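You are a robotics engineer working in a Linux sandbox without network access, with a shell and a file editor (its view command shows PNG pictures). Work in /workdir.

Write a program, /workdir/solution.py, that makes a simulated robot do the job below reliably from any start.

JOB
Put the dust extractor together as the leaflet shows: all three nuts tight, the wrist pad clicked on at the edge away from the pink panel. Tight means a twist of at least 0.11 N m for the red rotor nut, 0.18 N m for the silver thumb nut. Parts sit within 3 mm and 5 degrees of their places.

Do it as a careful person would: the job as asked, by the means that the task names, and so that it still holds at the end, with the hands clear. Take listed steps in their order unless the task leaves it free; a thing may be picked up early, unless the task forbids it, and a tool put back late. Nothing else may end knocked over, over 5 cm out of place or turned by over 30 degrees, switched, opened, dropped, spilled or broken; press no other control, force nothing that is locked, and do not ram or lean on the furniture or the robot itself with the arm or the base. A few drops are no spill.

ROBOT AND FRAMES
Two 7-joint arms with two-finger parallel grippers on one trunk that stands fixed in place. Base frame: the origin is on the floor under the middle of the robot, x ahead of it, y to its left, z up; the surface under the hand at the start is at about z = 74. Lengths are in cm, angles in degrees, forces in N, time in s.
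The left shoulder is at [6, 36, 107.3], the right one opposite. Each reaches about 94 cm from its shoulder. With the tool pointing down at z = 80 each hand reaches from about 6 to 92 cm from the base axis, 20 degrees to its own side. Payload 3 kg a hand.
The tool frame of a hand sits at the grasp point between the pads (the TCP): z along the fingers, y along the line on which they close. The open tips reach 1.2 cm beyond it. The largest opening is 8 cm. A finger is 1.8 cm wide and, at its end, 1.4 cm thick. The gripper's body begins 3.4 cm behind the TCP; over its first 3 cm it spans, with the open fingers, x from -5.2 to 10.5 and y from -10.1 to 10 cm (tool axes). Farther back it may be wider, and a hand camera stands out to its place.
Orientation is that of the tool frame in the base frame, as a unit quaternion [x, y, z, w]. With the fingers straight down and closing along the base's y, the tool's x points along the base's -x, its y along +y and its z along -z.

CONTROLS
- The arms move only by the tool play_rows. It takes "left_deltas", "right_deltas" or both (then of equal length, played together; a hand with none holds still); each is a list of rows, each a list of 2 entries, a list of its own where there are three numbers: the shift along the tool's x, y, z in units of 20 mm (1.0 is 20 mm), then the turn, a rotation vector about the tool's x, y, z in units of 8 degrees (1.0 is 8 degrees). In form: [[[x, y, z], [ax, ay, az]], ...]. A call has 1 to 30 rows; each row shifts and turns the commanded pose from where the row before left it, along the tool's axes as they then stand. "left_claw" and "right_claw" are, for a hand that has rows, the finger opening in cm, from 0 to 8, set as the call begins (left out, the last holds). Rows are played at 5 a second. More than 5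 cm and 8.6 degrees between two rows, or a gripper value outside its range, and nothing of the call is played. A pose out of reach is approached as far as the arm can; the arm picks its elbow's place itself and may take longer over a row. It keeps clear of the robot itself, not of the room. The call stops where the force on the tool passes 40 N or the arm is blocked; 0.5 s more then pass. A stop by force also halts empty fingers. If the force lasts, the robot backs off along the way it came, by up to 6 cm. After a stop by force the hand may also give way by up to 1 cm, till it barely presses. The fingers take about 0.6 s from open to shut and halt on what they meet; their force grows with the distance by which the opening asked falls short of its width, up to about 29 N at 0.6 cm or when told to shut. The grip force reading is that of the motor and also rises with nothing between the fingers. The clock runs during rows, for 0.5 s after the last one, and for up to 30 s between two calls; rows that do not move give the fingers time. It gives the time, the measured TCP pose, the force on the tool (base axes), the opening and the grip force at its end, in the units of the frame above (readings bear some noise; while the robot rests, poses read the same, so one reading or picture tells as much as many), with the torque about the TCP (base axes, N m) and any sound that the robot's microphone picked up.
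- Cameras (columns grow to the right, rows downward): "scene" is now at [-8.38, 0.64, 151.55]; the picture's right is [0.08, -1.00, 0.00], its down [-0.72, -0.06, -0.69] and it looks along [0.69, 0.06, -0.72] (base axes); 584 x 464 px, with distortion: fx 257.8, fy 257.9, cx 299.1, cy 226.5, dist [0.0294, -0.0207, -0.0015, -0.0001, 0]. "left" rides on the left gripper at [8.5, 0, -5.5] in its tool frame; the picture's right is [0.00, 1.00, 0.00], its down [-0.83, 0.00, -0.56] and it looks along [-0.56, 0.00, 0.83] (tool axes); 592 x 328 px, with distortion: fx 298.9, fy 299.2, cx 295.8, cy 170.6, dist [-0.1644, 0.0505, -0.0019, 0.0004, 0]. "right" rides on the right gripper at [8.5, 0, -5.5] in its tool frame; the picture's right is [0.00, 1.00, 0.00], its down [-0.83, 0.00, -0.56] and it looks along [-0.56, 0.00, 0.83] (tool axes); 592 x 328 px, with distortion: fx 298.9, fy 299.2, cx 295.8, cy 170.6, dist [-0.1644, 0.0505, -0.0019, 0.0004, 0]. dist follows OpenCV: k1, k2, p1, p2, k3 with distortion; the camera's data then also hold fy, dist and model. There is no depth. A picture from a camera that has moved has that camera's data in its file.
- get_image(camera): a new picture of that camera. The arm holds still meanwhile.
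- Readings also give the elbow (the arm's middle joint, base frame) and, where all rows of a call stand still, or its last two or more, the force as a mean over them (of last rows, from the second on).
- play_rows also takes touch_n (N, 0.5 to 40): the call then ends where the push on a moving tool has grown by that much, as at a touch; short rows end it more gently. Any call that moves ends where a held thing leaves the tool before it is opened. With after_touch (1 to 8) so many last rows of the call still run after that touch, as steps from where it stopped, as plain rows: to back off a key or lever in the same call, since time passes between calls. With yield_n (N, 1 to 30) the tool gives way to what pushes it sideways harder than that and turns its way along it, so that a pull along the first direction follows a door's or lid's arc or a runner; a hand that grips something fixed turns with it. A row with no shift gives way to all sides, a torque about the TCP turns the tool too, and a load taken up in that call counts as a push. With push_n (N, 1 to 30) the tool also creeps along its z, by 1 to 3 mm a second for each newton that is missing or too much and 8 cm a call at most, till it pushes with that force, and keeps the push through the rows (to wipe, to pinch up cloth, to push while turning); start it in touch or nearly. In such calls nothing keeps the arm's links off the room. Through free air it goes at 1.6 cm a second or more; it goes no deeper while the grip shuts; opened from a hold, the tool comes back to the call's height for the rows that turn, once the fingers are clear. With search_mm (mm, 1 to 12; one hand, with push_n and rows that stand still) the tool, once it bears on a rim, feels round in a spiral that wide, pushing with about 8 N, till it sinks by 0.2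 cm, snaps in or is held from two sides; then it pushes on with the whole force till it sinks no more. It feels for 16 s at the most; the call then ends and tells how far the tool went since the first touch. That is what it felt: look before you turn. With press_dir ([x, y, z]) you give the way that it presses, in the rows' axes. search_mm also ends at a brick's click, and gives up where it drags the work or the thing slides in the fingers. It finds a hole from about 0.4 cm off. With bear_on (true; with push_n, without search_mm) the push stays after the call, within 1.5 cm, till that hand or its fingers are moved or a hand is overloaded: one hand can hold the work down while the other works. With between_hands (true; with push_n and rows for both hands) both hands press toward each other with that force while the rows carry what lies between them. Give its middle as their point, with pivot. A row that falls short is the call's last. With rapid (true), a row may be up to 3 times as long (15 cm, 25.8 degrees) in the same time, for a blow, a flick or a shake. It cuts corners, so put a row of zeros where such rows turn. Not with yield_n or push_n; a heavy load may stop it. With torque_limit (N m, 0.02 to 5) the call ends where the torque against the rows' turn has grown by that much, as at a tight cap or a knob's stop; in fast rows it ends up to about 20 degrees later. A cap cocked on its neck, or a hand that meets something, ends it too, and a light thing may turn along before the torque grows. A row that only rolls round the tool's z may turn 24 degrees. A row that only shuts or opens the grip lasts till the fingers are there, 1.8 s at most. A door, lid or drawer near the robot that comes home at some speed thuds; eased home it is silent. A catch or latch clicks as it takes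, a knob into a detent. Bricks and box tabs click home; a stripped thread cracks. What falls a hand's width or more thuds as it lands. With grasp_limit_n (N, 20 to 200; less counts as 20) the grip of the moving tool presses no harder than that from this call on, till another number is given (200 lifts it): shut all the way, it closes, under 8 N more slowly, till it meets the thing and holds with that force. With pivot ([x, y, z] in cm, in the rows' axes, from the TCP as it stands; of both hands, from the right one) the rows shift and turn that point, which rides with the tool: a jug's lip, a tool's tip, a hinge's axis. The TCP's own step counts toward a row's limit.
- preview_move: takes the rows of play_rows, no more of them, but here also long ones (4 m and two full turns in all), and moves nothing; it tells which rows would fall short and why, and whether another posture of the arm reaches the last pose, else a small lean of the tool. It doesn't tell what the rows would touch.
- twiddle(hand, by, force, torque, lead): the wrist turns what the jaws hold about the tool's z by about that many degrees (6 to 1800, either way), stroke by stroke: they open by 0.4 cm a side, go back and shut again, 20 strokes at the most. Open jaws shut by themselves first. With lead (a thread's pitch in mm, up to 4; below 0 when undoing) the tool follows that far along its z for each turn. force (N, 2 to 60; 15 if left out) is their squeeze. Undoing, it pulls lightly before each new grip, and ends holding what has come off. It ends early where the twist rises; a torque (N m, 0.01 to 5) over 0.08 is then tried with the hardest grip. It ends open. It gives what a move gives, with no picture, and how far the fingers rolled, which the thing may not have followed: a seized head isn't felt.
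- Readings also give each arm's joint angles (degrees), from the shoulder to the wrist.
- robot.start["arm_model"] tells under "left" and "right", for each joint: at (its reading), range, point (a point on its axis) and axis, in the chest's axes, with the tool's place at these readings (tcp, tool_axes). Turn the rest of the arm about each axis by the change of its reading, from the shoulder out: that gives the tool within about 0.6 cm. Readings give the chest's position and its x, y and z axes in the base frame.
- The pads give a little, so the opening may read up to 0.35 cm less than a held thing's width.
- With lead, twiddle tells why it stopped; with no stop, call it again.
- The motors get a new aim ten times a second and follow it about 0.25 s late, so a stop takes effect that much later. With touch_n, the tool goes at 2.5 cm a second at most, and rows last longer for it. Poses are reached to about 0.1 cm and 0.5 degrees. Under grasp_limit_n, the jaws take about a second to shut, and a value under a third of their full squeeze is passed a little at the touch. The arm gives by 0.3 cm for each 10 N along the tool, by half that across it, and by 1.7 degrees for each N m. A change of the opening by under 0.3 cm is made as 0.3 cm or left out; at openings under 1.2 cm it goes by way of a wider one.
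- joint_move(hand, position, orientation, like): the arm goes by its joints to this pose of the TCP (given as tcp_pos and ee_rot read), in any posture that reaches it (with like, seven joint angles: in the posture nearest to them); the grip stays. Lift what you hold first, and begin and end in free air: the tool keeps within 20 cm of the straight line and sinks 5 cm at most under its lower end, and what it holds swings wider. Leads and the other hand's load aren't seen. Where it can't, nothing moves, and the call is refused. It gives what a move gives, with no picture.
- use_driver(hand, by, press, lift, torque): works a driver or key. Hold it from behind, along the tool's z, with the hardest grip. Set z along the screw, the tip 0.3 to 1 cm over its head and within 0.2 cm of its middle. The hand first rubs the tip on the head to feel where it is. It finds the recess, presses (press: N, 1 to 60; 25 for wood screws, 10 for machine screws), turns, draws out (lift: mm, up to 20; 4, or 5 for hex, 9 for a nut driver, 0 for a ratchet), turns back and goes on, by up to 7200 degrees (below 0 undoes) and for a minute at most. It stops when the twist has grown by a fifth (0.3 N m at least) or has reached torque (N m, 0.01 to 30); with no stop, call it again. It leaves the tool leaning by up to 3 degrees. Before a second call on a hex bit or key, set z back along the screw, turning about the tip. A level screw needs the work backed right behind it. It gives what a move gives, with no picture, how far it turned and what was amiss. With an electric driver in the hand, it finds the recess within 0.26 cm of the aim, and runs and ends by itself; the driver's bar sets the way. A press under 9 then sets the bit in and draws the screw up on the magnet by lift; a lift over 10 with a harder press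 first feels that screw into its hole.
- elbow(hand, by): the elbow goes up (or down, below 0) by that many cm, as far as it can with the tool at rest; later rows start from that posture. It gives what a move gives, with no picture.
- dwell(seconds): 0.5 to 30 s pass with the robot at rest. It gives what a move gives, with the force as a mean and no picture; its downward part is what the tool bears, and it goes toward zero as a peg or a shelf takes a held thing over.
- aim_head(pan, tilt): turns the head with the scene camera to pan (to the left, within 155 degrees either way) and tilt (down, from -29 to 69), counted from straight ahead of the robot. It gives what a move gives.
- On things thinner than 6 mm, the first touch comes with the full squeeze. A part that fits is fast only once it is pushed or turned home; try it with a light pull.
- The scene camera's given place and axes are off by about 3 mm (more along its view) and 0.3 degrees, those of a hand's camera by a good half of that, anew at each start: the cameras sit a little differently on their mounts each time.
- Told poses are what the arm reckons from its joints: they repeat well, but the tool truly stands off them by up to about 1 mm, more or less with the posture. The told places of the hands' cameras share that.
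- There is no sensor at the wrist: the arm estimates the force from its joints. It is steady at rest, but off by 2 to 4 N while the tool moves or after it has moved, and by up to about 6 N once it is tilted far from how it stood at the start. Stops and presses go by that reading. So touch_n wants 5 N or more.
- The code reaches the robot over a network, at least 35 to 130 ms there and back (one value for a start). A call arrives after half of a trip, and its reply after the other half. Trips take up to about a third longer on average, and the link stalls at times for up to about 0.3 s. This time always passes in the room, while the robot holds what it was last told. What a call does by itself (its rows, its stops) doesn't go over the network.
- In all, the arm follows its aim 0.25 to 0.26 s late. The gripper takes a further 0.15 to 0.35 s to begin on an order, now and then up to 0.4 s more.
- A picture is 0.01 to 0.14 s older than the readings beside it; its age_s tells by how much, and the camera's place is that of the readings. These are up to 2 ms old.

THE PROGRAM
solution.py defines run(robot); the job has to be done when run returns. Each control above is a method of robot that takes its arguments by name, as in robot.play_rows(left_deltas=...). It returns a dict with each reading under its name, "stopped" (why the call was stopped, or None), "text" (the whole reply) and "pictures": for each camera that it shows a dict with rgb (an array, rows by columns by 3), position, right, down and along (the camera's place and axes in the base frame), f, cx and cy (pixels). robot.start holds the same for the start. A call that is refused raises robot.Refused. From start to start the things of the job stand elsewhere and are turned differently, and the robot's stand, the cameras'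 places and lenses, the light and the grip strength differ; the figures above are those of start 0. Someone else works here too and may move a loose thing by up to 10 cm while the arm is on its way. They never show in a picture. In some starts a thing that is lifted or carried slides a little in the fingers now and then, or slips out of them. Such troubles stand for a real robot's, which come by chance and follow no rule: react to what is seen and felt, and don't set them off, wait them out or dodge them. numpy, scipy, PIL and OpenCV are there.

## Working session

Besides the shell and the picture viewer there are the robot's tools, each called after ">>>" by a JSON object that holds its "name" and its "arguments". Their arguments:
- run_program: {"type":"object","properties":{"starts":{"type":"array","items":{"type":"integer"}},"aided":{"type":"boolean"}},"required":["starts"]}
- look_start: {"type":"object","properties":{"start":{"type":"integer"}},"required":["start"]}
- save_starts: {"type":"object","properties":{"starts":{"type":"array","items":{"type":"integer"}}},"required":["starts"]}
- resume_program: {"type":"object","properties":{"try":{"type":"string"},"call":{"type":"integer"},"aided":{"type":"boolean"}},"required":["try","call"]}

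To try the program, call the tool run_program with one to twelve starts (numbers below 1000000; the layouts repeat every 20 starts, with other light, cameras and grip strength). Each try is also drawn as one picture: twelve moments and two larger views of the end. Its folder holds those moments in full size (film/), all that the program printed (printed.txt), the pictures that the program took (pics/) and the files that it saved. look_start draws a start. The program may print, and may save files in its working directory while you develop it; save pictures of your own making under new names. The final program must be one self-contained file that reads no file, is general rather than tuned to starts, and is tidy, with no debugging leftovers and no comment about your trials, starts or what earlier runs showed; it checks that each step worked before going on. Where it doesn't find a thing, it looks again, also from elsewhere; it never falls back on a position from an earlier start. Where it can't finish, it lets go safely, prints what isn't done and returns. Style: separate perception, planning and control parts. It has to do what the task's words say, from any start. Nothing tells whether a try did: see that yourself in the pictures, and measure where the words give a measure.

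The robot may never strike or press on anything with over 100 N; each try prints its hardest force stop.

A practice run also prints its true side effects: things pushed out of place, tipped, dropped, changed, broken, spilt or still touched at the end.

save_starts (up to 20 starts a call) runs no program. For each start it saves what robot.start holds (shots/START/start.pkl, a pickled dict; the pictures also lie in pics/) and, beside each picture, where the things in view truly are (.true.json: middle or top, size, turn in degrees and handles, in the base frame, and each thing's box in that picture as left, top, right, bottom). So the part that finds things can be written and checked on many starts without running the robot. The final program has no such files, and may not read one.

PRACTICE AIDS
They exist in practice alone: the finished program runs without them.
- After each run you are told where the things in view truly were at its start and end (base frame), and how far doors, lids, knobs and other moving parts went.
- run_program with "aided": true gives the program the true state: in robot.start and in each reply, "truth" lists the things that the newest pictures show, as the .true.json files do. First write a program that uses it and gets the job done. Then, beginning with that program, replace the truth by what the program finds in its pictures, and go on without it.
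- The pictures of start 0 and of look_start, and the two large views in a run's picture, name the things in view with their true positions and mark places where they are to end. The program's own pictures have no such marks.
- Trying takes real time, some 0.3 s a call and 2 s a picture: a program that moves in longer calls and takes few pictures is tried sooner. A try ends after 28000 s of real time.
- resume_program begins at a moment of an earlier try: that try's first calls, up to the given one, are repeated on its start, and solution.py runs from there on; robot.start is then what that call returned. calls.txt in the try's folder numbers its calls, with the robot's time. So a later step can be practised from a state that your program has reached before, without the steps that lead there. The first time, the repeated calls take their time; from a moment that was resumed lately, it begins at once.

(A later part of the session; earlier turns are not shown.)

```bash
cd /workdir && cat src/f_*.py
```

```text
# ----------------------------------------------------------------------------
# Planning
# ----------------------------------------------------------------------------

class Setback(Exception):
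    """A step did not go as planned and has to be taken up anew."""


class Lost(Setback):
    """A thing is not where it was last seen."""


TROUBLES = (Setback, ValueError, IndexError, cv2.error)   # a picture that makes no sense can also end a computation


@dataclass(eq=False)
class Step:
    """One part's way into the extractor. Places are in the housing's frame, with the pink panel on its -y side."""
    kind: Kind
    seat: tuple          # where its underside ends up
    entry: float         # the height at which it meets its shaft, studs, bay or pegs
    rest: float          # the height at which a light push ends
    twist: float = 0.0   # the twist that a nut needs

    def place(self, housing):
        return housing @ Pose(self.seat)


COVERS = (HOUSING, FRAME, GRILLE)
SMALL = (RED_NUT, SILVER_NUT, PAD)   # held by their outer sides
STAND = Step(HOUSING, (0, 0, 0), 0, 0)
LEAFLET = [
    Step(ROTOR, (0, 0, 1.4), 4.6, 1.4),
    Step(RED_NUT, (0, 0, 3.3), 4.4, 3.95, 0.11),
    Step(FRAME, (0, 0, 4.6), 9.2, 4.6),
    Step(CARTRIDGE, (3.3, 0, 4.9), 7.4, 4.9),
    Step(CARTRIDGE, (-3.3, 0, 4.9), 7.4, 4.9),
    Step(GRILLE, (0, 0, 7.4), 9.2, 7.4),
    Step(SILVER_NUT, (STUD_X, 0, 7.7), 9.2, 8.3, 0.18),
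    Step(SILVER_NUT, (-STUD_X, 0, 7.7), 9.2, 8.3, 0.18),
    Step(PAD, (0, 5.2, 7.7), 8.5, 7.85),
]

DOWN = rotation([0, 180, 0])
CARRY_HEIGHT = 84.8   # of a carried part's underside: just over the studs
REACH = 77.0          # from the shoulder, seen from above
NEAR = 38.0           # nearer the shoulder than this, the arm reaches only with its elbow swung aside
FAR = 56.0            # from here on, raising the elbow cannot take it over the shoulder
HAND_RADIUS = 11.4
WRIST = (0, 0, -21)
MEETING = (58, 0, 97)   # where one hand passes a part to the other
FROM_BELOW = 140.0   # a part that is turned this far in the fingers is righted by passing it on
LAYING_LEANS = (-20, 70)   # how far the hand can lean over a board, toward its camera and away from it
# Places of the left camera, and its angle under the horizon, for the first survey and for those that follow.
VIEWPOINTS = [[(42, 16, 112, 80), (43, 33, 112, 80), (58, 32, 111, 78), (60, 15, 111, 76)],
              [(46, 38, 104, 80), (60, 36, 104, 76), (64, 4, 106, 80), (46, 6, 104, 82)]]


def hand_pose(p, heading):
    """The tool pointing down. At heading 0 its camera is on the robot's side."""
    return Pose(p, rotation([0, 0, heading]) @ DOWN)


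def heading_of(tool):
    return Pose(R=tool.R @ DOWN).yaw


def lean_of(tool):
    return 180 - tool.tilt


def finger_points(opening):
    """Points round both fingers, at their tips and higher up, in the tool frame."""
    finger = [grid((half, 3), (thick / 2, 3), (0, 1)) + [0, (opening + thick) / 2, z]
              for half, thick, z in ((0.9, 1.4, 1.2), (1.0, 1.7, 0.0), (1.2, 2.3, -1.7))]
    return np.vstack(finger + [np.multiply(points, [1, -1, 1]) for points in finger])


BODY_POINTS = np.vstack([
    grid((2.3, 5), (10.1, 15), (0, 1)) + [0, 0, -3.4],      # the underside of the gripper's body
    grid((3.3, 2), (10.1, 15), (0, 1)) + [0, 0, -6.5],      # its flanks
    grid((1.1, 3), (2.4, 4), (0, 1)) + [-4.1, 0, -4.4],     # its plug
    grid((1.6, 3), (2.4, 4), (0, 1)) + [8.9, 0, -4.6],      # the camera
    grid((2.8, 4), (3.3, 4), (0, 1)) + [7.7, 0, -6.5],      # its bracket
    grid((5.5, 3), (5.5, 3), (6, 3)) + [0, 0, -19]])        # the wrist

# What stands up from a fitted part, as x, y, radius and height.
POSTS = {HOUSING: [(STUD_X, 0, 0.6, 9.3), (-STUD_X, 0, 0.6, 9.3), (0, 0, 0.5, 4.6)],
         ROTOR: [(0, 0, 1.7, 1.9), (0, 0, 5.6, 0.7)],
         GRILLE: [(0, -0.5, 0.9, 1.6), (PEG_X, 5.2, 0.4, 1.1), (-PEG_X, 5.2, 0.4, 1.1)],
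         SILVER_NUT: [(0, 0, 1.3, 1.3)]}
# The height of the extractor's top face under each cover.
DECKS = {HOUSING: 4.55, FRAME: 7.35, GRILLE: 7.7}


class Extractor(Block):
    """The room that the extractor takes up, as far as it is built."""

    def __init__(self, pose, cover, done):
        super().__init__(HOUSING.size, pose)
        self.cover = cover
        self.posts = [np.add(post, np.insert(step.seat, 2, 0)) for step in done for post in POSTS.get(step.kind, [])]

    def wall_distance(self, points, rise=1.0):
        """The distance from its body, in which the housing's well or the frame's bays are hollow."""
        x, y, z = np.moveaxis(self.pose.inverse().apply(points), -1, 0)
        distance = np.maximum(self.aside(points), rise * (z - DECKS[self.cover]))
        if self.cover is HOUSING:
            return np.maximum(distance, 6.05 - np.hypot(x, y))
        if self.cover is FRAME:
            return np.maximum(distance, np.minimum(2.9 - abs(abs(x) - 3.3), 6.2 - abs(y)))
        return distance

    def distance(self, points, rise=1.0):
        x, y, z = np.moveaxis(self.pose.inverse().apply(points), -1, 0)
        posts = [np.maximum(np.hypot(x - u, y - v) - radius, rise * (z - top)) for u, v, radius, top in self.posts]
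        return np.min([self.wall_distance(points, rise)] + posts, 0)


@dataclass(eq=False)
class Arm:
    """Where an arm reaches and how far its wrist rolls."""
    side: str
    shoulder: np.ndarray
    roll_range: np.ndarray

    @property
    def sign(self):
        return 1 if self.side == "left" else -1

    def reach_to(self, points):
        return np.linalg.norm((points - self.shoulder)[..., :2], axis=-1)

    def bearing(self, p):
        return np.degrees(np.arctan2(p[1] - self.shoulder[1], p[0] - self.shoulder[0]))

    def towards(self, p, reach):
        """The place at that reach on the way to a point, but not to the outer side of the shoulder."""
        return self.shoulder + rotation([0, 0, -self.sign * max(-self.sign * self.bearing(p), 0)]) @ [reach, 0, 0]

    def posture(self, tool, inward):
        """Rough joint angles for a hand pose, with the elbow over the arm or swung inward."""
        turn = -self.sign * self.bearing(tool.p)
        upright = np.array([turn, 10, 0, 135, 0, 40, turn + self.sign * self.heading(tool)])
        return upright + inward * np.array([85, 30, -90, 10, 55, 10, -35])

    def headings(self, p, margin=15.0):
        """The lowest and the highest heading that the hand can take there."""
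        return np.sort(self.bearing(p) + self.sign * self.roll_range) + [margin, -margin]

    def heading(self, tool):
        """A pose's heading, counted the way that the wrist can turn to it."""
        return nearest_angle(heading_of(tool), self.headings(tool.p).mean())

    def strain(self, tool):
        """A price for a hand pose. A leaning hand must not take the wrist too near, too far or out to the side."""
        low, high = self.headings(tool.p)
        heading, wrist = self.heading(tool), tool.apply(WRIST)
        reach, aside = self.reach_to(tool.p), self.sign * tool.p[1]
        excess = [min(reach, NEAR + 6) - self.reach_to(wrist), self.reach_to(wrist) - max(reach, REACH),
                  self.sign * wrist[1] - max(aside, 40)]
        return abs(heading - self.bearing(tool.p)) + 1000 * (not low < heading < high) + 60 * max(0, *excess)

    def over(self, p, z, turn=0.0):
        """The hand above a place, or as near to it as it reaches, turned that far from its easiest heading."""
        way = (p - self.shoulder) * min(1.0, REACH / self.reach_to(p))
        return hand_pose([*(self.shoulder + way)[:2], z], self.bearing(p) + turn)

    def facing(self, p, z, turn):
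        """The hand turned that far from its easiest heading, with its camera on a place."""
        return self.over(p - rotation([0, 0, self.bearing(p) + turn]) @ [0.45 * (z - p[2]) - 4, 0, 0], z, turn)

    def rest_pose(self):
        return hand_pose([52, self.shoulder[1], 100], 0)

    def offering(self):
        """The hand level before the robot, pointing to the other one."""
        return Pose(MEETING, rotation([-90 * self.sign, 0, 0]) @ DOWN)

    def viewpoints(self, count):
        """Hand poses for a survey, after that many earlier ones."""
        for x, y, z, elevation in VIEWPOINTS[count % len(VIEWPOINTS)]:
            R = rotation([0, elevation - 55.8, 0]) @ DOWN
            yield Pose([x, self.sign * y, z] - R @ [8.5, 0, -5.5], R)

    def free_headings(self, housing, p):
        """The headings between which the hand can turn at a place on the extractor."""
        if p[2] < TABLE + 7:   # down in the well, the gripper's body has to stay between the studs
            return nearest_angle(housing.yaw, self.headings(p).mean(), 180) + np.array([-55.0, 55.0])
        return np.clip(self.bearing(p) + np.array([-130.0, 130.0]), *self.headings(p, 25))

    def easy_heading(self, housing, p):
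        return np.clip(self.bearing(p), *(self.free_headings(housing, p) + [15, -15]))


class Scene:
    """What is known of the table and of the job's progress."""

    def __init__(self, arms):
        self.arms = arms
        self.housing = None
        self.loose = []
        self.boards = []
        self.refuted = []   # sightings that a close look did not bear out
        self.failed = []    # grasps that did not work
        self.done = [STAND]

    @property
    def pending(self):
        return [step for step in LEAFLET if step not in self.done]

    @property
    def cover(self):
        """The topmost fitted part that is as large as the housing."""
        return [step for step in self.done if step.kind in COVERS][-1]

    @property
    def handle(self):
        """The topmost fitted part in the extractor's middle."""
        return [step for step in self.done if step.seat[:2] == (0, 0)][-1]

    @property
    def extractor(self):
        return Extractor(self.housing, self.cover.kind, self.done)

    def x_limits(self):
        """The stretch of the table that the boards show to be free, with the edge before it and the leaflet behind."""
        xs = np.concatenate([block.footprint()[:, 0] for block in self.boards + self.loose] or [WORKSPACE[:, 0]])
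        return xs.min() - 1, xs.max() + 4

    def parts(self, kind):
        return [part for part in self.loose if part.kind is kind]

    def next_part(self, kind):
        """The part to take next. One that was not seen on the table is looked for on the extractor."""
        if len(self.parts(kind)) < sum(step.kind is kind for step in self.pending):
            self.loose.insert(0, Part(kind, self.housing.raised(HOUSING.size[2])))
        return self.parts(kind)[0]

    def likelihood(self, part):
        """A weight for a sighting: parts lie on the boards or near them."""
        away = min([board.aside(part.centre) for board in self.boards] or [0])
        refuted = any(other.kind is part.kind and other.pose.gap(part.pose) < 2 for other in self.refuted)
        return 0 if refuted else np.exp(-max(away, 0) / 25)

    def refute(self, part):
        """Notes that a part is not where it seemed to be. If not even on the extractor, all sightings count again."""
        self.refuted = [] if self.extractor.aside(part.centre) < 0 else self.refuted + [Part(part.kind, part.pose)]

    def bars(self, part, centres):
        """Whether a part's middle cannot be at these places, for the extractor's walls or another of its kind."""
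        fitted = [Part(step.kind, step.place(self.housing)) for step in self.done]
        twins = [other for other in self.loose + fitted if other.kind is part.kind and other is not part]
        return np.min([self.extractor.wall_distance(centres)] + [twin.distance(centres) for twin in twins], 0) < -0.3

    def arm_for(self, p):
        return min(self.arms, key=lambda arm: arm.reach_to(p))


def as_taken(part):
    """A part as the hand takes it: a toppled pad or cartridge counts as an upright one that is held by its sides."""
    if part.kind in TOPPLED_HOLDS and part.pose.tilt > TOPPLED:
        return Part(TOPPLED_HOLDS[part.kind], lookalikes(part)[0])
    return part


def grasps(part, spacing=15.0):
    """The hand poses that hold a part in the usual way."""
    headings = part.kind.headings or np.arange(0, 180, spacing) - part.pose.yaw
    return [part.pose @ hand_pose(part.kind.grip, heading + turn) for heading in headings for turn in (0, 180)]


@dataclass
class Grasp:
    tool: Pose
    opening: float
    drawback: float   # the price of departing from the usual grasp


def variants(kind, tool):
    """A usual grasp and makeshifts of it: swung between the fingers, set off to one side, less deep or less open."""
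    depth = kind.grip[2] - kind.size[2] / 2
    upright = np.degrees(np.arctan2(-tool.R[2, 0], -tool.R[2, 2]))
    swings = [0] + ([upright + more for more in (-20, 0, 20, 35) if abs(upright + more) > 3] if kind in SMALL else [])
    asides = (0, -0.35, 0.35, -0.7, 0.7) if kind in SMALL else [0]
    for swing in swings:
        swung = tool @ Pose((0, 0, depth), rotation([0, swing, 0])) @ Pose((0, 0, -depth))
        swing = nearest_angle(swing)
        unrighted = min(abs(swing - np.clip(swing, *LAYING_LEANS)), max(FROM_BELOW + 15 - abs(swing), 0))
        if lean_of(swung) < 45:
            for aside, back, narrow in itertools.product(asides, (0, 0.35), (0, 0.7)):
                drawback = 100 * (abs(swing) > STEEP) + min(abs(swing), 90) + 8 * unrighted
                drawback += 300 * aside ** 2 + 250 * back + 70 * narrow
                yield Grasp(swung @ Pose((aside, 0, -back)), kind.opening - narrow, drawback)


def seating(scene, arm, step, in_hand):
    """The hand pose that puts a part, held like this, on its seat with the least strain."""
    seat = step.place(scene.housing)
    if not step.kind.headings:
        tool = seat @ in_hand.inverse()
        turns = [arm.easy_heading(scene.housing, tool.p) - heading_of(tool)]
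    else:
        turns = [0] if step.kind is GRILLE else [0, 180]
    return min((seat @ Pose.level((0, 0, 0), turn) @ in_hand.inverse() for turn in turns), key=arm.strain)


def crowding(scene, part, tool, opening):
    """A price for how near the hand comes to anything but the part."""
    others = [other for other in scene.loose if other is not part] + [scene.extractor] + scene.boards
    fingers, body = tool.apply(finger_points(opening)), tool.apply(BODY_POINTS)

    def room(points, rise):
        return min([rise * (points[:, 2].min() - TABLE)] + [other.distance(points, rise).min() for other in others])

    finger_room, body_room = room(fingers, 6), room(body, 1)
    return (600 * max(0.3 - finger_room, 0) + 80 * max(0.85 - finger_room, 0)
            + 600 * max(0.3 - body_room, 0) + 60 * max(1.5 - body_room, 0)
            + 75 * max(body[:, 0].max() - scene.x_limits()[1], 0))


def best_grasp(scene, arm, step, part, present=None):
    """The grasp that is clear of the part's neighbours, easy at both ends and near the hand's present heading."""
    best, least, taken = None, np.inf, as_taken(part)
    for usual in grasps(taken, 6):
        base = arm.strain(seating(scene, arm, step, usual.inverse() @ taken.pose))
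        if part.kind is GRILLE:
            base += 4 * abs(nearest_angle(heading_of(usual) - part.pose.yaw - GRILLE.headings[0], 0, 180))
        for grasp in variants(taken.kind, usual):
            tool = grasp.tool
            turn = 0 if present is None else abs(arm.heading(tool) - arm.heading(present))
            repeats = sum(np.linalg.norm(failed.p - tool.p) < 0.7 and abs(failed.R[:, 1] @ tool.R[:, 1]) > 0.98
                          for failed in scene.failed)
            cost = base + grasp.drawback + 2 * lean_of(tool) + 1.5 * turn + 150 * repeats + arm.strain(tool)
            if cost < least and (cost := cost + crowding(scene, part, tool, grasp.opening)) < least:
                best, least = grasp, cost
    if best is None:
        raise Setback("it lies so that the hand cannot take it")
    return best


def taking_over(part, giver):
    """The grasp on a part that another hand holds from below: across that hand's fingers, or beside them."""
    if part.kind.period:
        tools = [tool @ Pose((2.6 * (part.kind is PAD), 0, 0)) for tool in grasps(part)]
    else:
        tools = [tool for tool in grasps(part, 5) if abs(tool.R[:, 1] @ giver.R[:, 1]) < 0.05]
    return min(tools, key=lambda tool: tool.R[0, 0] - tool.R[2, 0])   # with its camera toward the robot, or on top


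def shortfall(lacks):
    """The sum of those lacks that are above zero."""
    return sum(np.maximum(lack, 0) for lack in lacks)


def hindrance(scene, step, part, shifts):
    """For each shift of the extractor: by how many cm the step's hand would lack reach or room."""
    arm = scene.arm_for(part.pose.p)
    places = step.place(scene.housing).p + shifts
    tools = [tool for tool in grasps(as_taken(part), 30) if arm.strain(tool) < 1000 and lean_of(tool) < 45]
    bodies = np.array([tool.apply(np.vstack([BODY_POINTS, finger_points(part.kind.opening)[::4]])) for tool in tools]
                      or [part.hull()])
    room = scene.extractor.distance(bodies - shifts[:, None, None]).min(2).max(1)
    overreach = [arm.reach_to(places) - REACH, places[:, 0] + HAND_RADIUS - scene.x_limits()[1]]
    return shortfall(overreach + [1.5 - room, 15 * (room < 0.4)])


def slide_plan(scene):
    """The shift that brings the extractor to where the steps to come can be done; None if it can stay."""
    if any(scene.extractor.aside(part.centre) < 0 for part in scene.loose):
        return None
    shifts = grid((15, 31), (10, 21), (0, 1))
    lengths = np.linalg.norm(shifts, axis=1)
    lack = np.zeros(len(shifts))
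    for step in scene.pending:
        lacks = [hindrance(scene, step, part, shifts) for part in scene.parts(step.kind)]
        lack += np.max(lacks or [0], 0) * (3 if step is scene.pending[0] else 1)
    swept = scene.extractor.footprint() + np.linspace(0, 1, 6)[:, None, None, None] * shifts[:, None]
    rooms = [block.aside(swept) for block in scene.boards + scene.loose] + [swept[..., 0] - scene.x_limits()[0]]
    room = np.min(rooms, axis=(0, 3))
    free = room.min(0) >= np.minimum(room[0] - 0.1, 1.5)
    best, stay = np.where(free, 10 * lack + lengths, np.inf).argmin(), lengths.argmin()
    return shifts[best] if lack[stay] - lack[best] > 2.5 else None


def free_spot(scene, arm, part, wanted):
    """A clear place on a board on the arm's side, as near as may be to where a part is wanted."""
    kind, others = part.kind, [other for other in scene.loose if other is not part]
    shifts = grid((30, 61), (30, 61), (0, 1))
    level = Part(kind, Pose.level([*wanted.p[:2], BOARD_TOP], wanted.yaw))
    outlines, places = level.footprint() + shifts[:, None], level.pose.p + shifts
    margin = 2.5 if kind in SMALL or part.pose.tilt > TOPPLED else 0.5
    overhang = np.min([board.aside(outlines).max(1) for board in scene.boards] or [0], 0) - min(kind.size[:2]) / 3
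    room = np.min([block.aside(outlines).min(1) for block in others + [scene.extractor]], 0)
    covers = np.any([level.aside(other.centre - shifts) < 0 for other in others] or [False], 0)
    reach = arm.reach_to(places)
    needs = [overhang + margin, margin - room, 3 * covers, reach - REACH, -arm.sign * places[:, 1]]
    from_edge = outlines[..., 0].min(1) - scene.x_limits()[0]
    wishes = [NEAR + 5 - reach, HAND_RADIUS - scene.extractor.aside(places), 8 - from_edge]
    return places[np.argmin(np.linalg.norm(shifts, axis=1) + 30 * shortfall(needs) + 4 * shortfall(wishes))]


def laying(scene, arm, part, in_hand):
    """The hand pose that lays a held part on a free spot, as nearly level as the hand can lean.

    A part that has toppled is tipped out a little over the board, near the shoulder, with the wrist beyond it.
    """
    toppled, wanted = part.pose.tilt > TOPPLED, part.pose
    if toppled:
        wanted = Pose.level(arm.towards(wanted.p, NEAR + 8), arm.bearing(wanted.p) + 90)
    spot, middle = free_spot(scene, arm, part, wanted), Part(part.kind, in_hand).centre
    heading = heading_of(part.pose @ in_hand.inverse())

    def option(turn, lean):
        R = rotation([0, 0, heading + turn]) @ DOWN @ rotation(lean)
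        tool = Pose(spot + UP * part.extent((R @ in_hand.R)[2]) - R @ middle, R)
        fall = max(BOARD_TOP + 1.2 - tool.apply(BODY_POINTS)[:, 2].min(), 0)
        tool = tool.raised(fall)
        sideways = abs(arm.bearing(tool.apply(WRIST)) - arm.bearing(tool.p))
        cost = 10 * (tool @ in_hand).tilt + 3 * lean_of(tool) + 6 * fall ** 2 + 5 * sideways + arm.strain(tool)
        return cost + crowding(scene, part, tool.raised(0.6), part.kind.opening), tool

    turns = range(0, 360, 20) if toppled or not part.kind.period else [0]
    leans = [(0, lean, 0) for lean in range(LAYING_LEANS[0], LAYING_LEANS[1] + 1, 10)]
    leans += [(lean, 0, 0) for lean in (-50, -40, 40, 50) if toppled]
    return min(itertools.starmap(option, itertools.product(turns, leans)), key=lambda entry: entry[0])[1]
```

```bash
cd /workdir && sed -n 1,330p src/g_*.py
```

```text
# ----------------------------------------------------------------------------
# Control
# ----------------------------------------------------------------------------

STILL = [[0, 0, 0], [0, 0, 0]]
TOUCH = 6.0
ATTEMPTS = 10
PITCH = 0.1
HOVER = 5.5


def row_between(a, b):
    step = a.inverse() @ b
    return [(step.p / 2).tolist(), (rotation_vector(step.R) / 8).tolist()]


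class Hand:
    """Moves one hand and reads its senses. Both hands share the latest readings."""

    def __init__(self, robot, side, readings):
        model = robot.start["arm_model"][side]
        self.robot, self.side, self.readings = robot, side, readings
        self.arm = Arm(side, np.array(model["point"][0], float), np.array(model["range"][6], float))
        self.aim = self.pose   # the commanded pose, from which the next row starts
        self.elbow_inward = False
        self.mount = None
        self.heard = ""

    def call(self, control, **arguments):
        """Uses one of the robot's controls, and keeps its readings and the sounds that it heard."""
        try:
            reply = getattr(self.robot, control)(**arguments)
        except self.robot.Refused as refusal:
            raise Setback(f"a call was refused: {refusal}") from refusal
        self.readings.update(reply)
        self.heard += " ".join(re.findall(r"heard.*", reply["text"]))
        return reply

    def reading(self, name):
        return self.readings[f"{self.side}_{name}"]

    @property
    def pose(self):
        return Pose(self.reading("tcp_pos"), Rotation.from_quat(self.reading("ee_rot")).as_matrix())

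    @property
    def heading(self):
        roll = self.arm.sign * self.reading("joint angles")[6]
        return nearest_angle(heading_of(self.aim), self.arm.bearing(self.aim.p) + roll)

    @property
    def swivel(self):
        """How far the elbow is swung out of the arm's upright plane."""
        return abs(self.reading("joint angles")[2])

    @property
    def twist(self):
        return self.reading("moment")[2]

    def holds(self, kind, squarely=True):
        """Whether the opening fits a part of that kind. A small one reads wider if it is not held squarely."""
        widths = kind.width, TOPPLED_HOLDS.get(kind, kind).width
        excess = 0.3 if squarely or kind not in SMALL else 0.7
        return any(-0.3 < self.reading("gripper_width") - width < excess for width in widths)

    def look(self):
        picture = self.call("get_image", camera=self.side)["pictures"][self.side]
        return View(picture, self.pose, self.reading("gripper_width"), self.mount or Pose())

    def play(self, rows, claw=None, **options):
        """Plays rows and says whether they were stopped."""
        options[f"{self.side}_deltas"] = rows
        if claw is not None:
            options[f"{self.side}_claw"] = claw
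        reply, start = self.call("play_rows", **options), self.aim
        for shift, turn in rows:
            self.aim = self.aim @ Pose(np.multiply(shift, 2), rotation(np.multiply(turn, 8)))
        if reply["stopped"] or "push_n" in options:
            way = start.R[:, 2] if "push_n" in options else unit(self.aim.p - start.p)
            self.aim = start.shifted(way * (way @ (self.pose.p - start.p)))
        if "now the measured" in reply["text"] or not self.is_at(self.aim):
            self.aim = self.pose
        return bool(reply["stopped"])

    def grip(self, opening):
        self.play([STILL], opening)

    def release(self):
        """Opens the fingers a little if they are shut on something."""
        if self.reading("grip_force") > 3:
            self.grip(min(self.reading("gripper_width") + 1.5, 8.0))

    def rows_to(self, target, stride):
        """Rows along the straight line to a pose, which turn the wrist the way that it can go."""
        start, headings = self.aim, np.array([self.heading, self.arm.heading(target)])
        leans = np.array([rotation_vector(rotation([0, 0, -heading]) @ pose.R @ DOWN)
                          for heading, pose in zip(headings, (start, target))])
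        turn = abs(headings[1] - headings[0]) + np.linalg.norm(leans[1] - leans[0])
        count = int(max(np.linalg.norm(target.p - start.p) / stride, turn / 8.4)) + 1
        poses = [Pose(mix @ [start.p, target.p], rotation([0, 0, mix @ headings]) @ rotation(mix @ leans) @ DOWN)
                 for mix in np.linspace([1, 0], [0, 1], count + 1)]
        return [row_between(a, b) for a, b in zip(poses, poses[1:])]

    def travel(self, target, stride, **options):
        """Heads straight for a pose and says whether something stopped the hand."""
        for _ in range(4):
            rows = self.rows_to(target, stride) + [STILL]
            if self.play(rows[:30], **options):
                return True
            if len(rows) <= 31:
                break
        return False

    def is_at(self, target):
        miss = self.pose.inverse() @ target
        return np.linalg.norm(miss.p) < 0.5 and np.linalg.norm(rotation_vector(miss.R)) < 2

    def mind_elbow(self, p):
        """Swings the elbow inward for work near the shoulder, lest it go outward into the room; else keeps it up."""
        inward, reach = self.arm.reach_to(p) < NEAR + 4 * self.elbow_inward, self.arm.reach_to(self.aim.p)
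        if inward and not self.elbow_inward:
            self.withdraw(self.arm.towards(p, NEAR + 10))
            self.take_posture(inward)
        elif not inward and (self.elbow_inward or self.swivel > (30 if reach > FAR and self.aim.p[2] > 89 else 60)):
            self.withdraw(self.aim.p if reach > FAR else self.arm.towards(self.aim.p, FAR))
            self.call("elbow", hand=self.side, by=25)
            if self.swivel > 30:
                self.take_posture(inward)
        self.elbow_inward = inward

    def withdraw(self, place):
        """Takes the hand upright to the free air above a place."""
        self.rise(92)
        self.move(hand_pose([*place[:2], self.aim.p[2]], self.heading))

    def take_posture(self, inward):
        self.call("joint_move", hand=self.side, position=self.aim.p.tolist(),
                  orientation=Rotation.from_matrix(self.aim.R).as_quat().tolist(),
                  like=self.arm.posture(self.aim, inward).tolist())

    def go(self, target, stride=4.0, claw=None, within=0.5):
        if self.aim.gap(target) > 6:
            self.mind_elbow(target.p)
        self.move(target, stride, claw, within)

    def move(self, target, stride=4.0, claw=None, within=0.5):
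        """Moves through free air. A miss that the joints' play does not explain is an error of the aim."""
        for _ in range(3):
            if self.travel(target, stride, claw=claw):
                raise Setback(f"the {self.side} hand was stopped: {self.readings['stopped']}")
            miss = self.aim.inverse() @ self.pose
            self.aim = self.aim @ Pose(beyond(miss.p, 0.05), rotation(beyond(rotation_vector(miss.R), 0.25)))
            if self.is_at(target) and self.pose.gap(target) < within:
                break
        if not self.is_at(target):
            raise Setback(f"the {self.side} hand falls short of its aim")

    def lower(self, target, stride=0.25):
        """Moves down until the hand touches something, and says whether it did."""
        return self.travel(target, stride, touch_n=TOUCH)

    def rise(self, z):
        if self.pose.p[2] < z - 0.5:
            self.go(self.aim.raised(z - self.aim.p[2]), 2.0)

    def take_hold(self, kind, grasp, opening, distance):
        """Comes to a grasp from that far behind it and shuts the fingers."""
        self.heard = ""
        self.go(grasp @ Pose((0, 0, -distance)), claw=opening)
        if distance > HOVER:
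            self.go(grasp @ Pose((0, 0, -HOVER)), 2.0)
        for _ in range(3):
            self.lower(grasp, 0.3)
            short = (self.pose.inverse() @ grasp).p[2]
            if short < 0.25:
                break
        if short > (0.7 if kind in SMALL else 0.3):
            raise Setback("the fingers came down on something")
        self.grip(0)
        if not self.holds(kind, squarely=False):
            raise Setback("the fingers did not get it")

    def spin(self, p, heading):
        """Sets the hand upright at a place and rolls it to a heading."""
        turn = self.heading - heading
        count = int(abs(turn) / 23.5) + 1
        upright = row_between(self.aim, hand_pose(p, self.heading))
        if self.play([upright] + [[[0, 0, 0], [0, 0, turn / count / 8]]] * count):
            raise Setback(f"the {self.side} hand was stopped: {self.readings['stopped']}")

    def park(self):
        if not self.is_at(self.arm.rest_pose()):
            self.rise(92)
            self.go(self.arm.rest_pose())


class Assembler:
    """Does the leaflet's steps, checks each one, and takes it up anew after a setback."""

    def __init__(self, robot):
        readings = dict(robot.start)
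        self.hands = {side: Hand(robot, side, readings) for side in ("left", "right")}
        self.scene = Scene([hand.arm for hand in self.hands.values()])
        self.hand = self.hands["left"]
        self.held = None       # the part in the hand, where it was taken from
        self.in_hand = None    # its pose in the tool frame
        self.surveys = 0
        self.lost = True       # whether the table has to be surveyed

    def run(self):
        for step in LEAFLET:
            if not self.complete(step):
                break
        for hand in self.hands.values():
            self.safely(hand.park)
        if self.scene.pending:
            print("Not done:", ", ".join(step.kind.name for step in self.scene.pending))
        else:
            print("The extractor is assembled.")

    @staticmethod
    def safely(action):
        try:
            action()
        except TROUBLES as trouble:
            print(f"While clearing the hand: {trouble}")

    def complete(self, step):
        """Tries a step until it is done, and says whether it is."""
        for _ in range(ATTEMPTS):
            try:
                self.attempt(step)
                return True
            except TROUBLES as trouble:
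                print(f"{step.kind.name}: {trouble}")
                self.lost = self.lost or isinstance(trouble, Lost)
                self.safely(self.let_go)
        return False

    def attempt(self, step):
        """One go at a step. A part that already sits in its place only has to be made fast."""
        scene, kind = self.scene, step.kind
        if self.lost:
            self.survey()
        part = scene.next_part(kind)
        if not (scene.extractor.aside(part.centre) < 0 and self.is_seated(step) and self.take_again(step, part)):
            self.make_room(part)
            self.fetch(step, part)
            self.insert(step)
        self.fasten(step)
        if not self.is_seated(step):
            raise Setback("it is not seen on its seat")
        scene.loose.remove(part)
        scene.done.append(step)

    def use(self, side):
        """Gives the work to one hand, with the other out of its way."""
        for hand in self.hands.values():
            if hand.side != side:
                hand.park()
        self.hand = self.hands[side]
        return self.hand

    # Looking

    def survey(self):
        """Looks over the whole table for the extractor, the loose parts and the boards."""
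        scene, looks = self.scene, {}
        self.surveys += 1
        for side in self.hands:
            hand, views = self.use(side), []
            hand.rise(95)
            for pose in hand.arm.viewpoints(self.surveys - 1):
                hand.go(pose, claw=8.0)
                views.append(hand.look())
            looks[side] = views, area_around([WORKSPACE[:, 0].mean(), 25 * hand.arm.sign], 35)
        scene.housing = find_extractor(scene.cover, looks.values())
        if scene.housing is None:
            raise Lost("the housing is not in sight")
        for side in reversed(self.hands):
            if self.hands[side].mount is None:
                self.calibrate(side)
            for view in looks[side][0]:
                view.camera = view.told @ self.hands[side].mount
                view.hide(scene.extractor.hull())
        self.find_pink_panel()
        kinds = [step.kind for step in scene.pending]
        scene.loose = find_loose([kind for kind in kinds if kind.period], looks.values(), scene.likelihood)
        scene.boards = scene.boards or find_boards(looks["left"][0] + looks["right"][0], scene.loose)
        scene.loose += find_loose([kind for kind in kinds if not kind.period], looks.values(), scene.likelihood)
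        self.lost = False

    def calibrate(self, side):
        """Finds the camera's true seat on a hand by looking at the housing from all round."""
        hand, views = self.use(side), []
        for turn in (90, 20, -55, -130):
            hand.go(hand.arm.over(self.scene.housing.p, 96, hand.arm.sign * turn))
            views.append(hand.look())
        hand.mount = calibrate(HOUSING, self.scene.housing, views)
        if hand.mount is None:
            raise Lost("the views of the housing disagree")

    def find_pink_panel(self):
        """Turns the housing's frame so that the pink panel is on its -y side."""
        scene, hand = self.scene, self.hand
        scene.housing = min((scene.housing, scene.housing @ HALF_TURN),
                            key=lambda pose: hand.arm.reach_to(pose.apply([0, -1, 0])))
        before_wall = hand.arm.over(scene.housing.apply([0, -9, 0]), 93).p
        hand.go(hand_pose(before_wall, scene.housing.yaw + 90))
        view = hand.look()
        self.measure_extractor(view)
        if not shows_pink_panel(scene.housing, view):
            scene.housing = scene.housing @ HALF_TURN

    def measure_extractor(self, view):
        housing = track_extractor(self.scene.housing, self.scene.cover, view)
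        if housing is None:
            raise Lost("the housing has moved")
        self.scene.housing = housing

    def look_down(self, p):
        """A picture from the empty hand above a place on the extractor."""
        self.hand.rise(90)
        self.hand.go(self.hand.arm.over(p, 92), claw=6.0)
        return self.hand.look()

    def is_seated(self, step):
        """Looks whether a step's part is on its seat, and if so measures the extractor by the way."""
```

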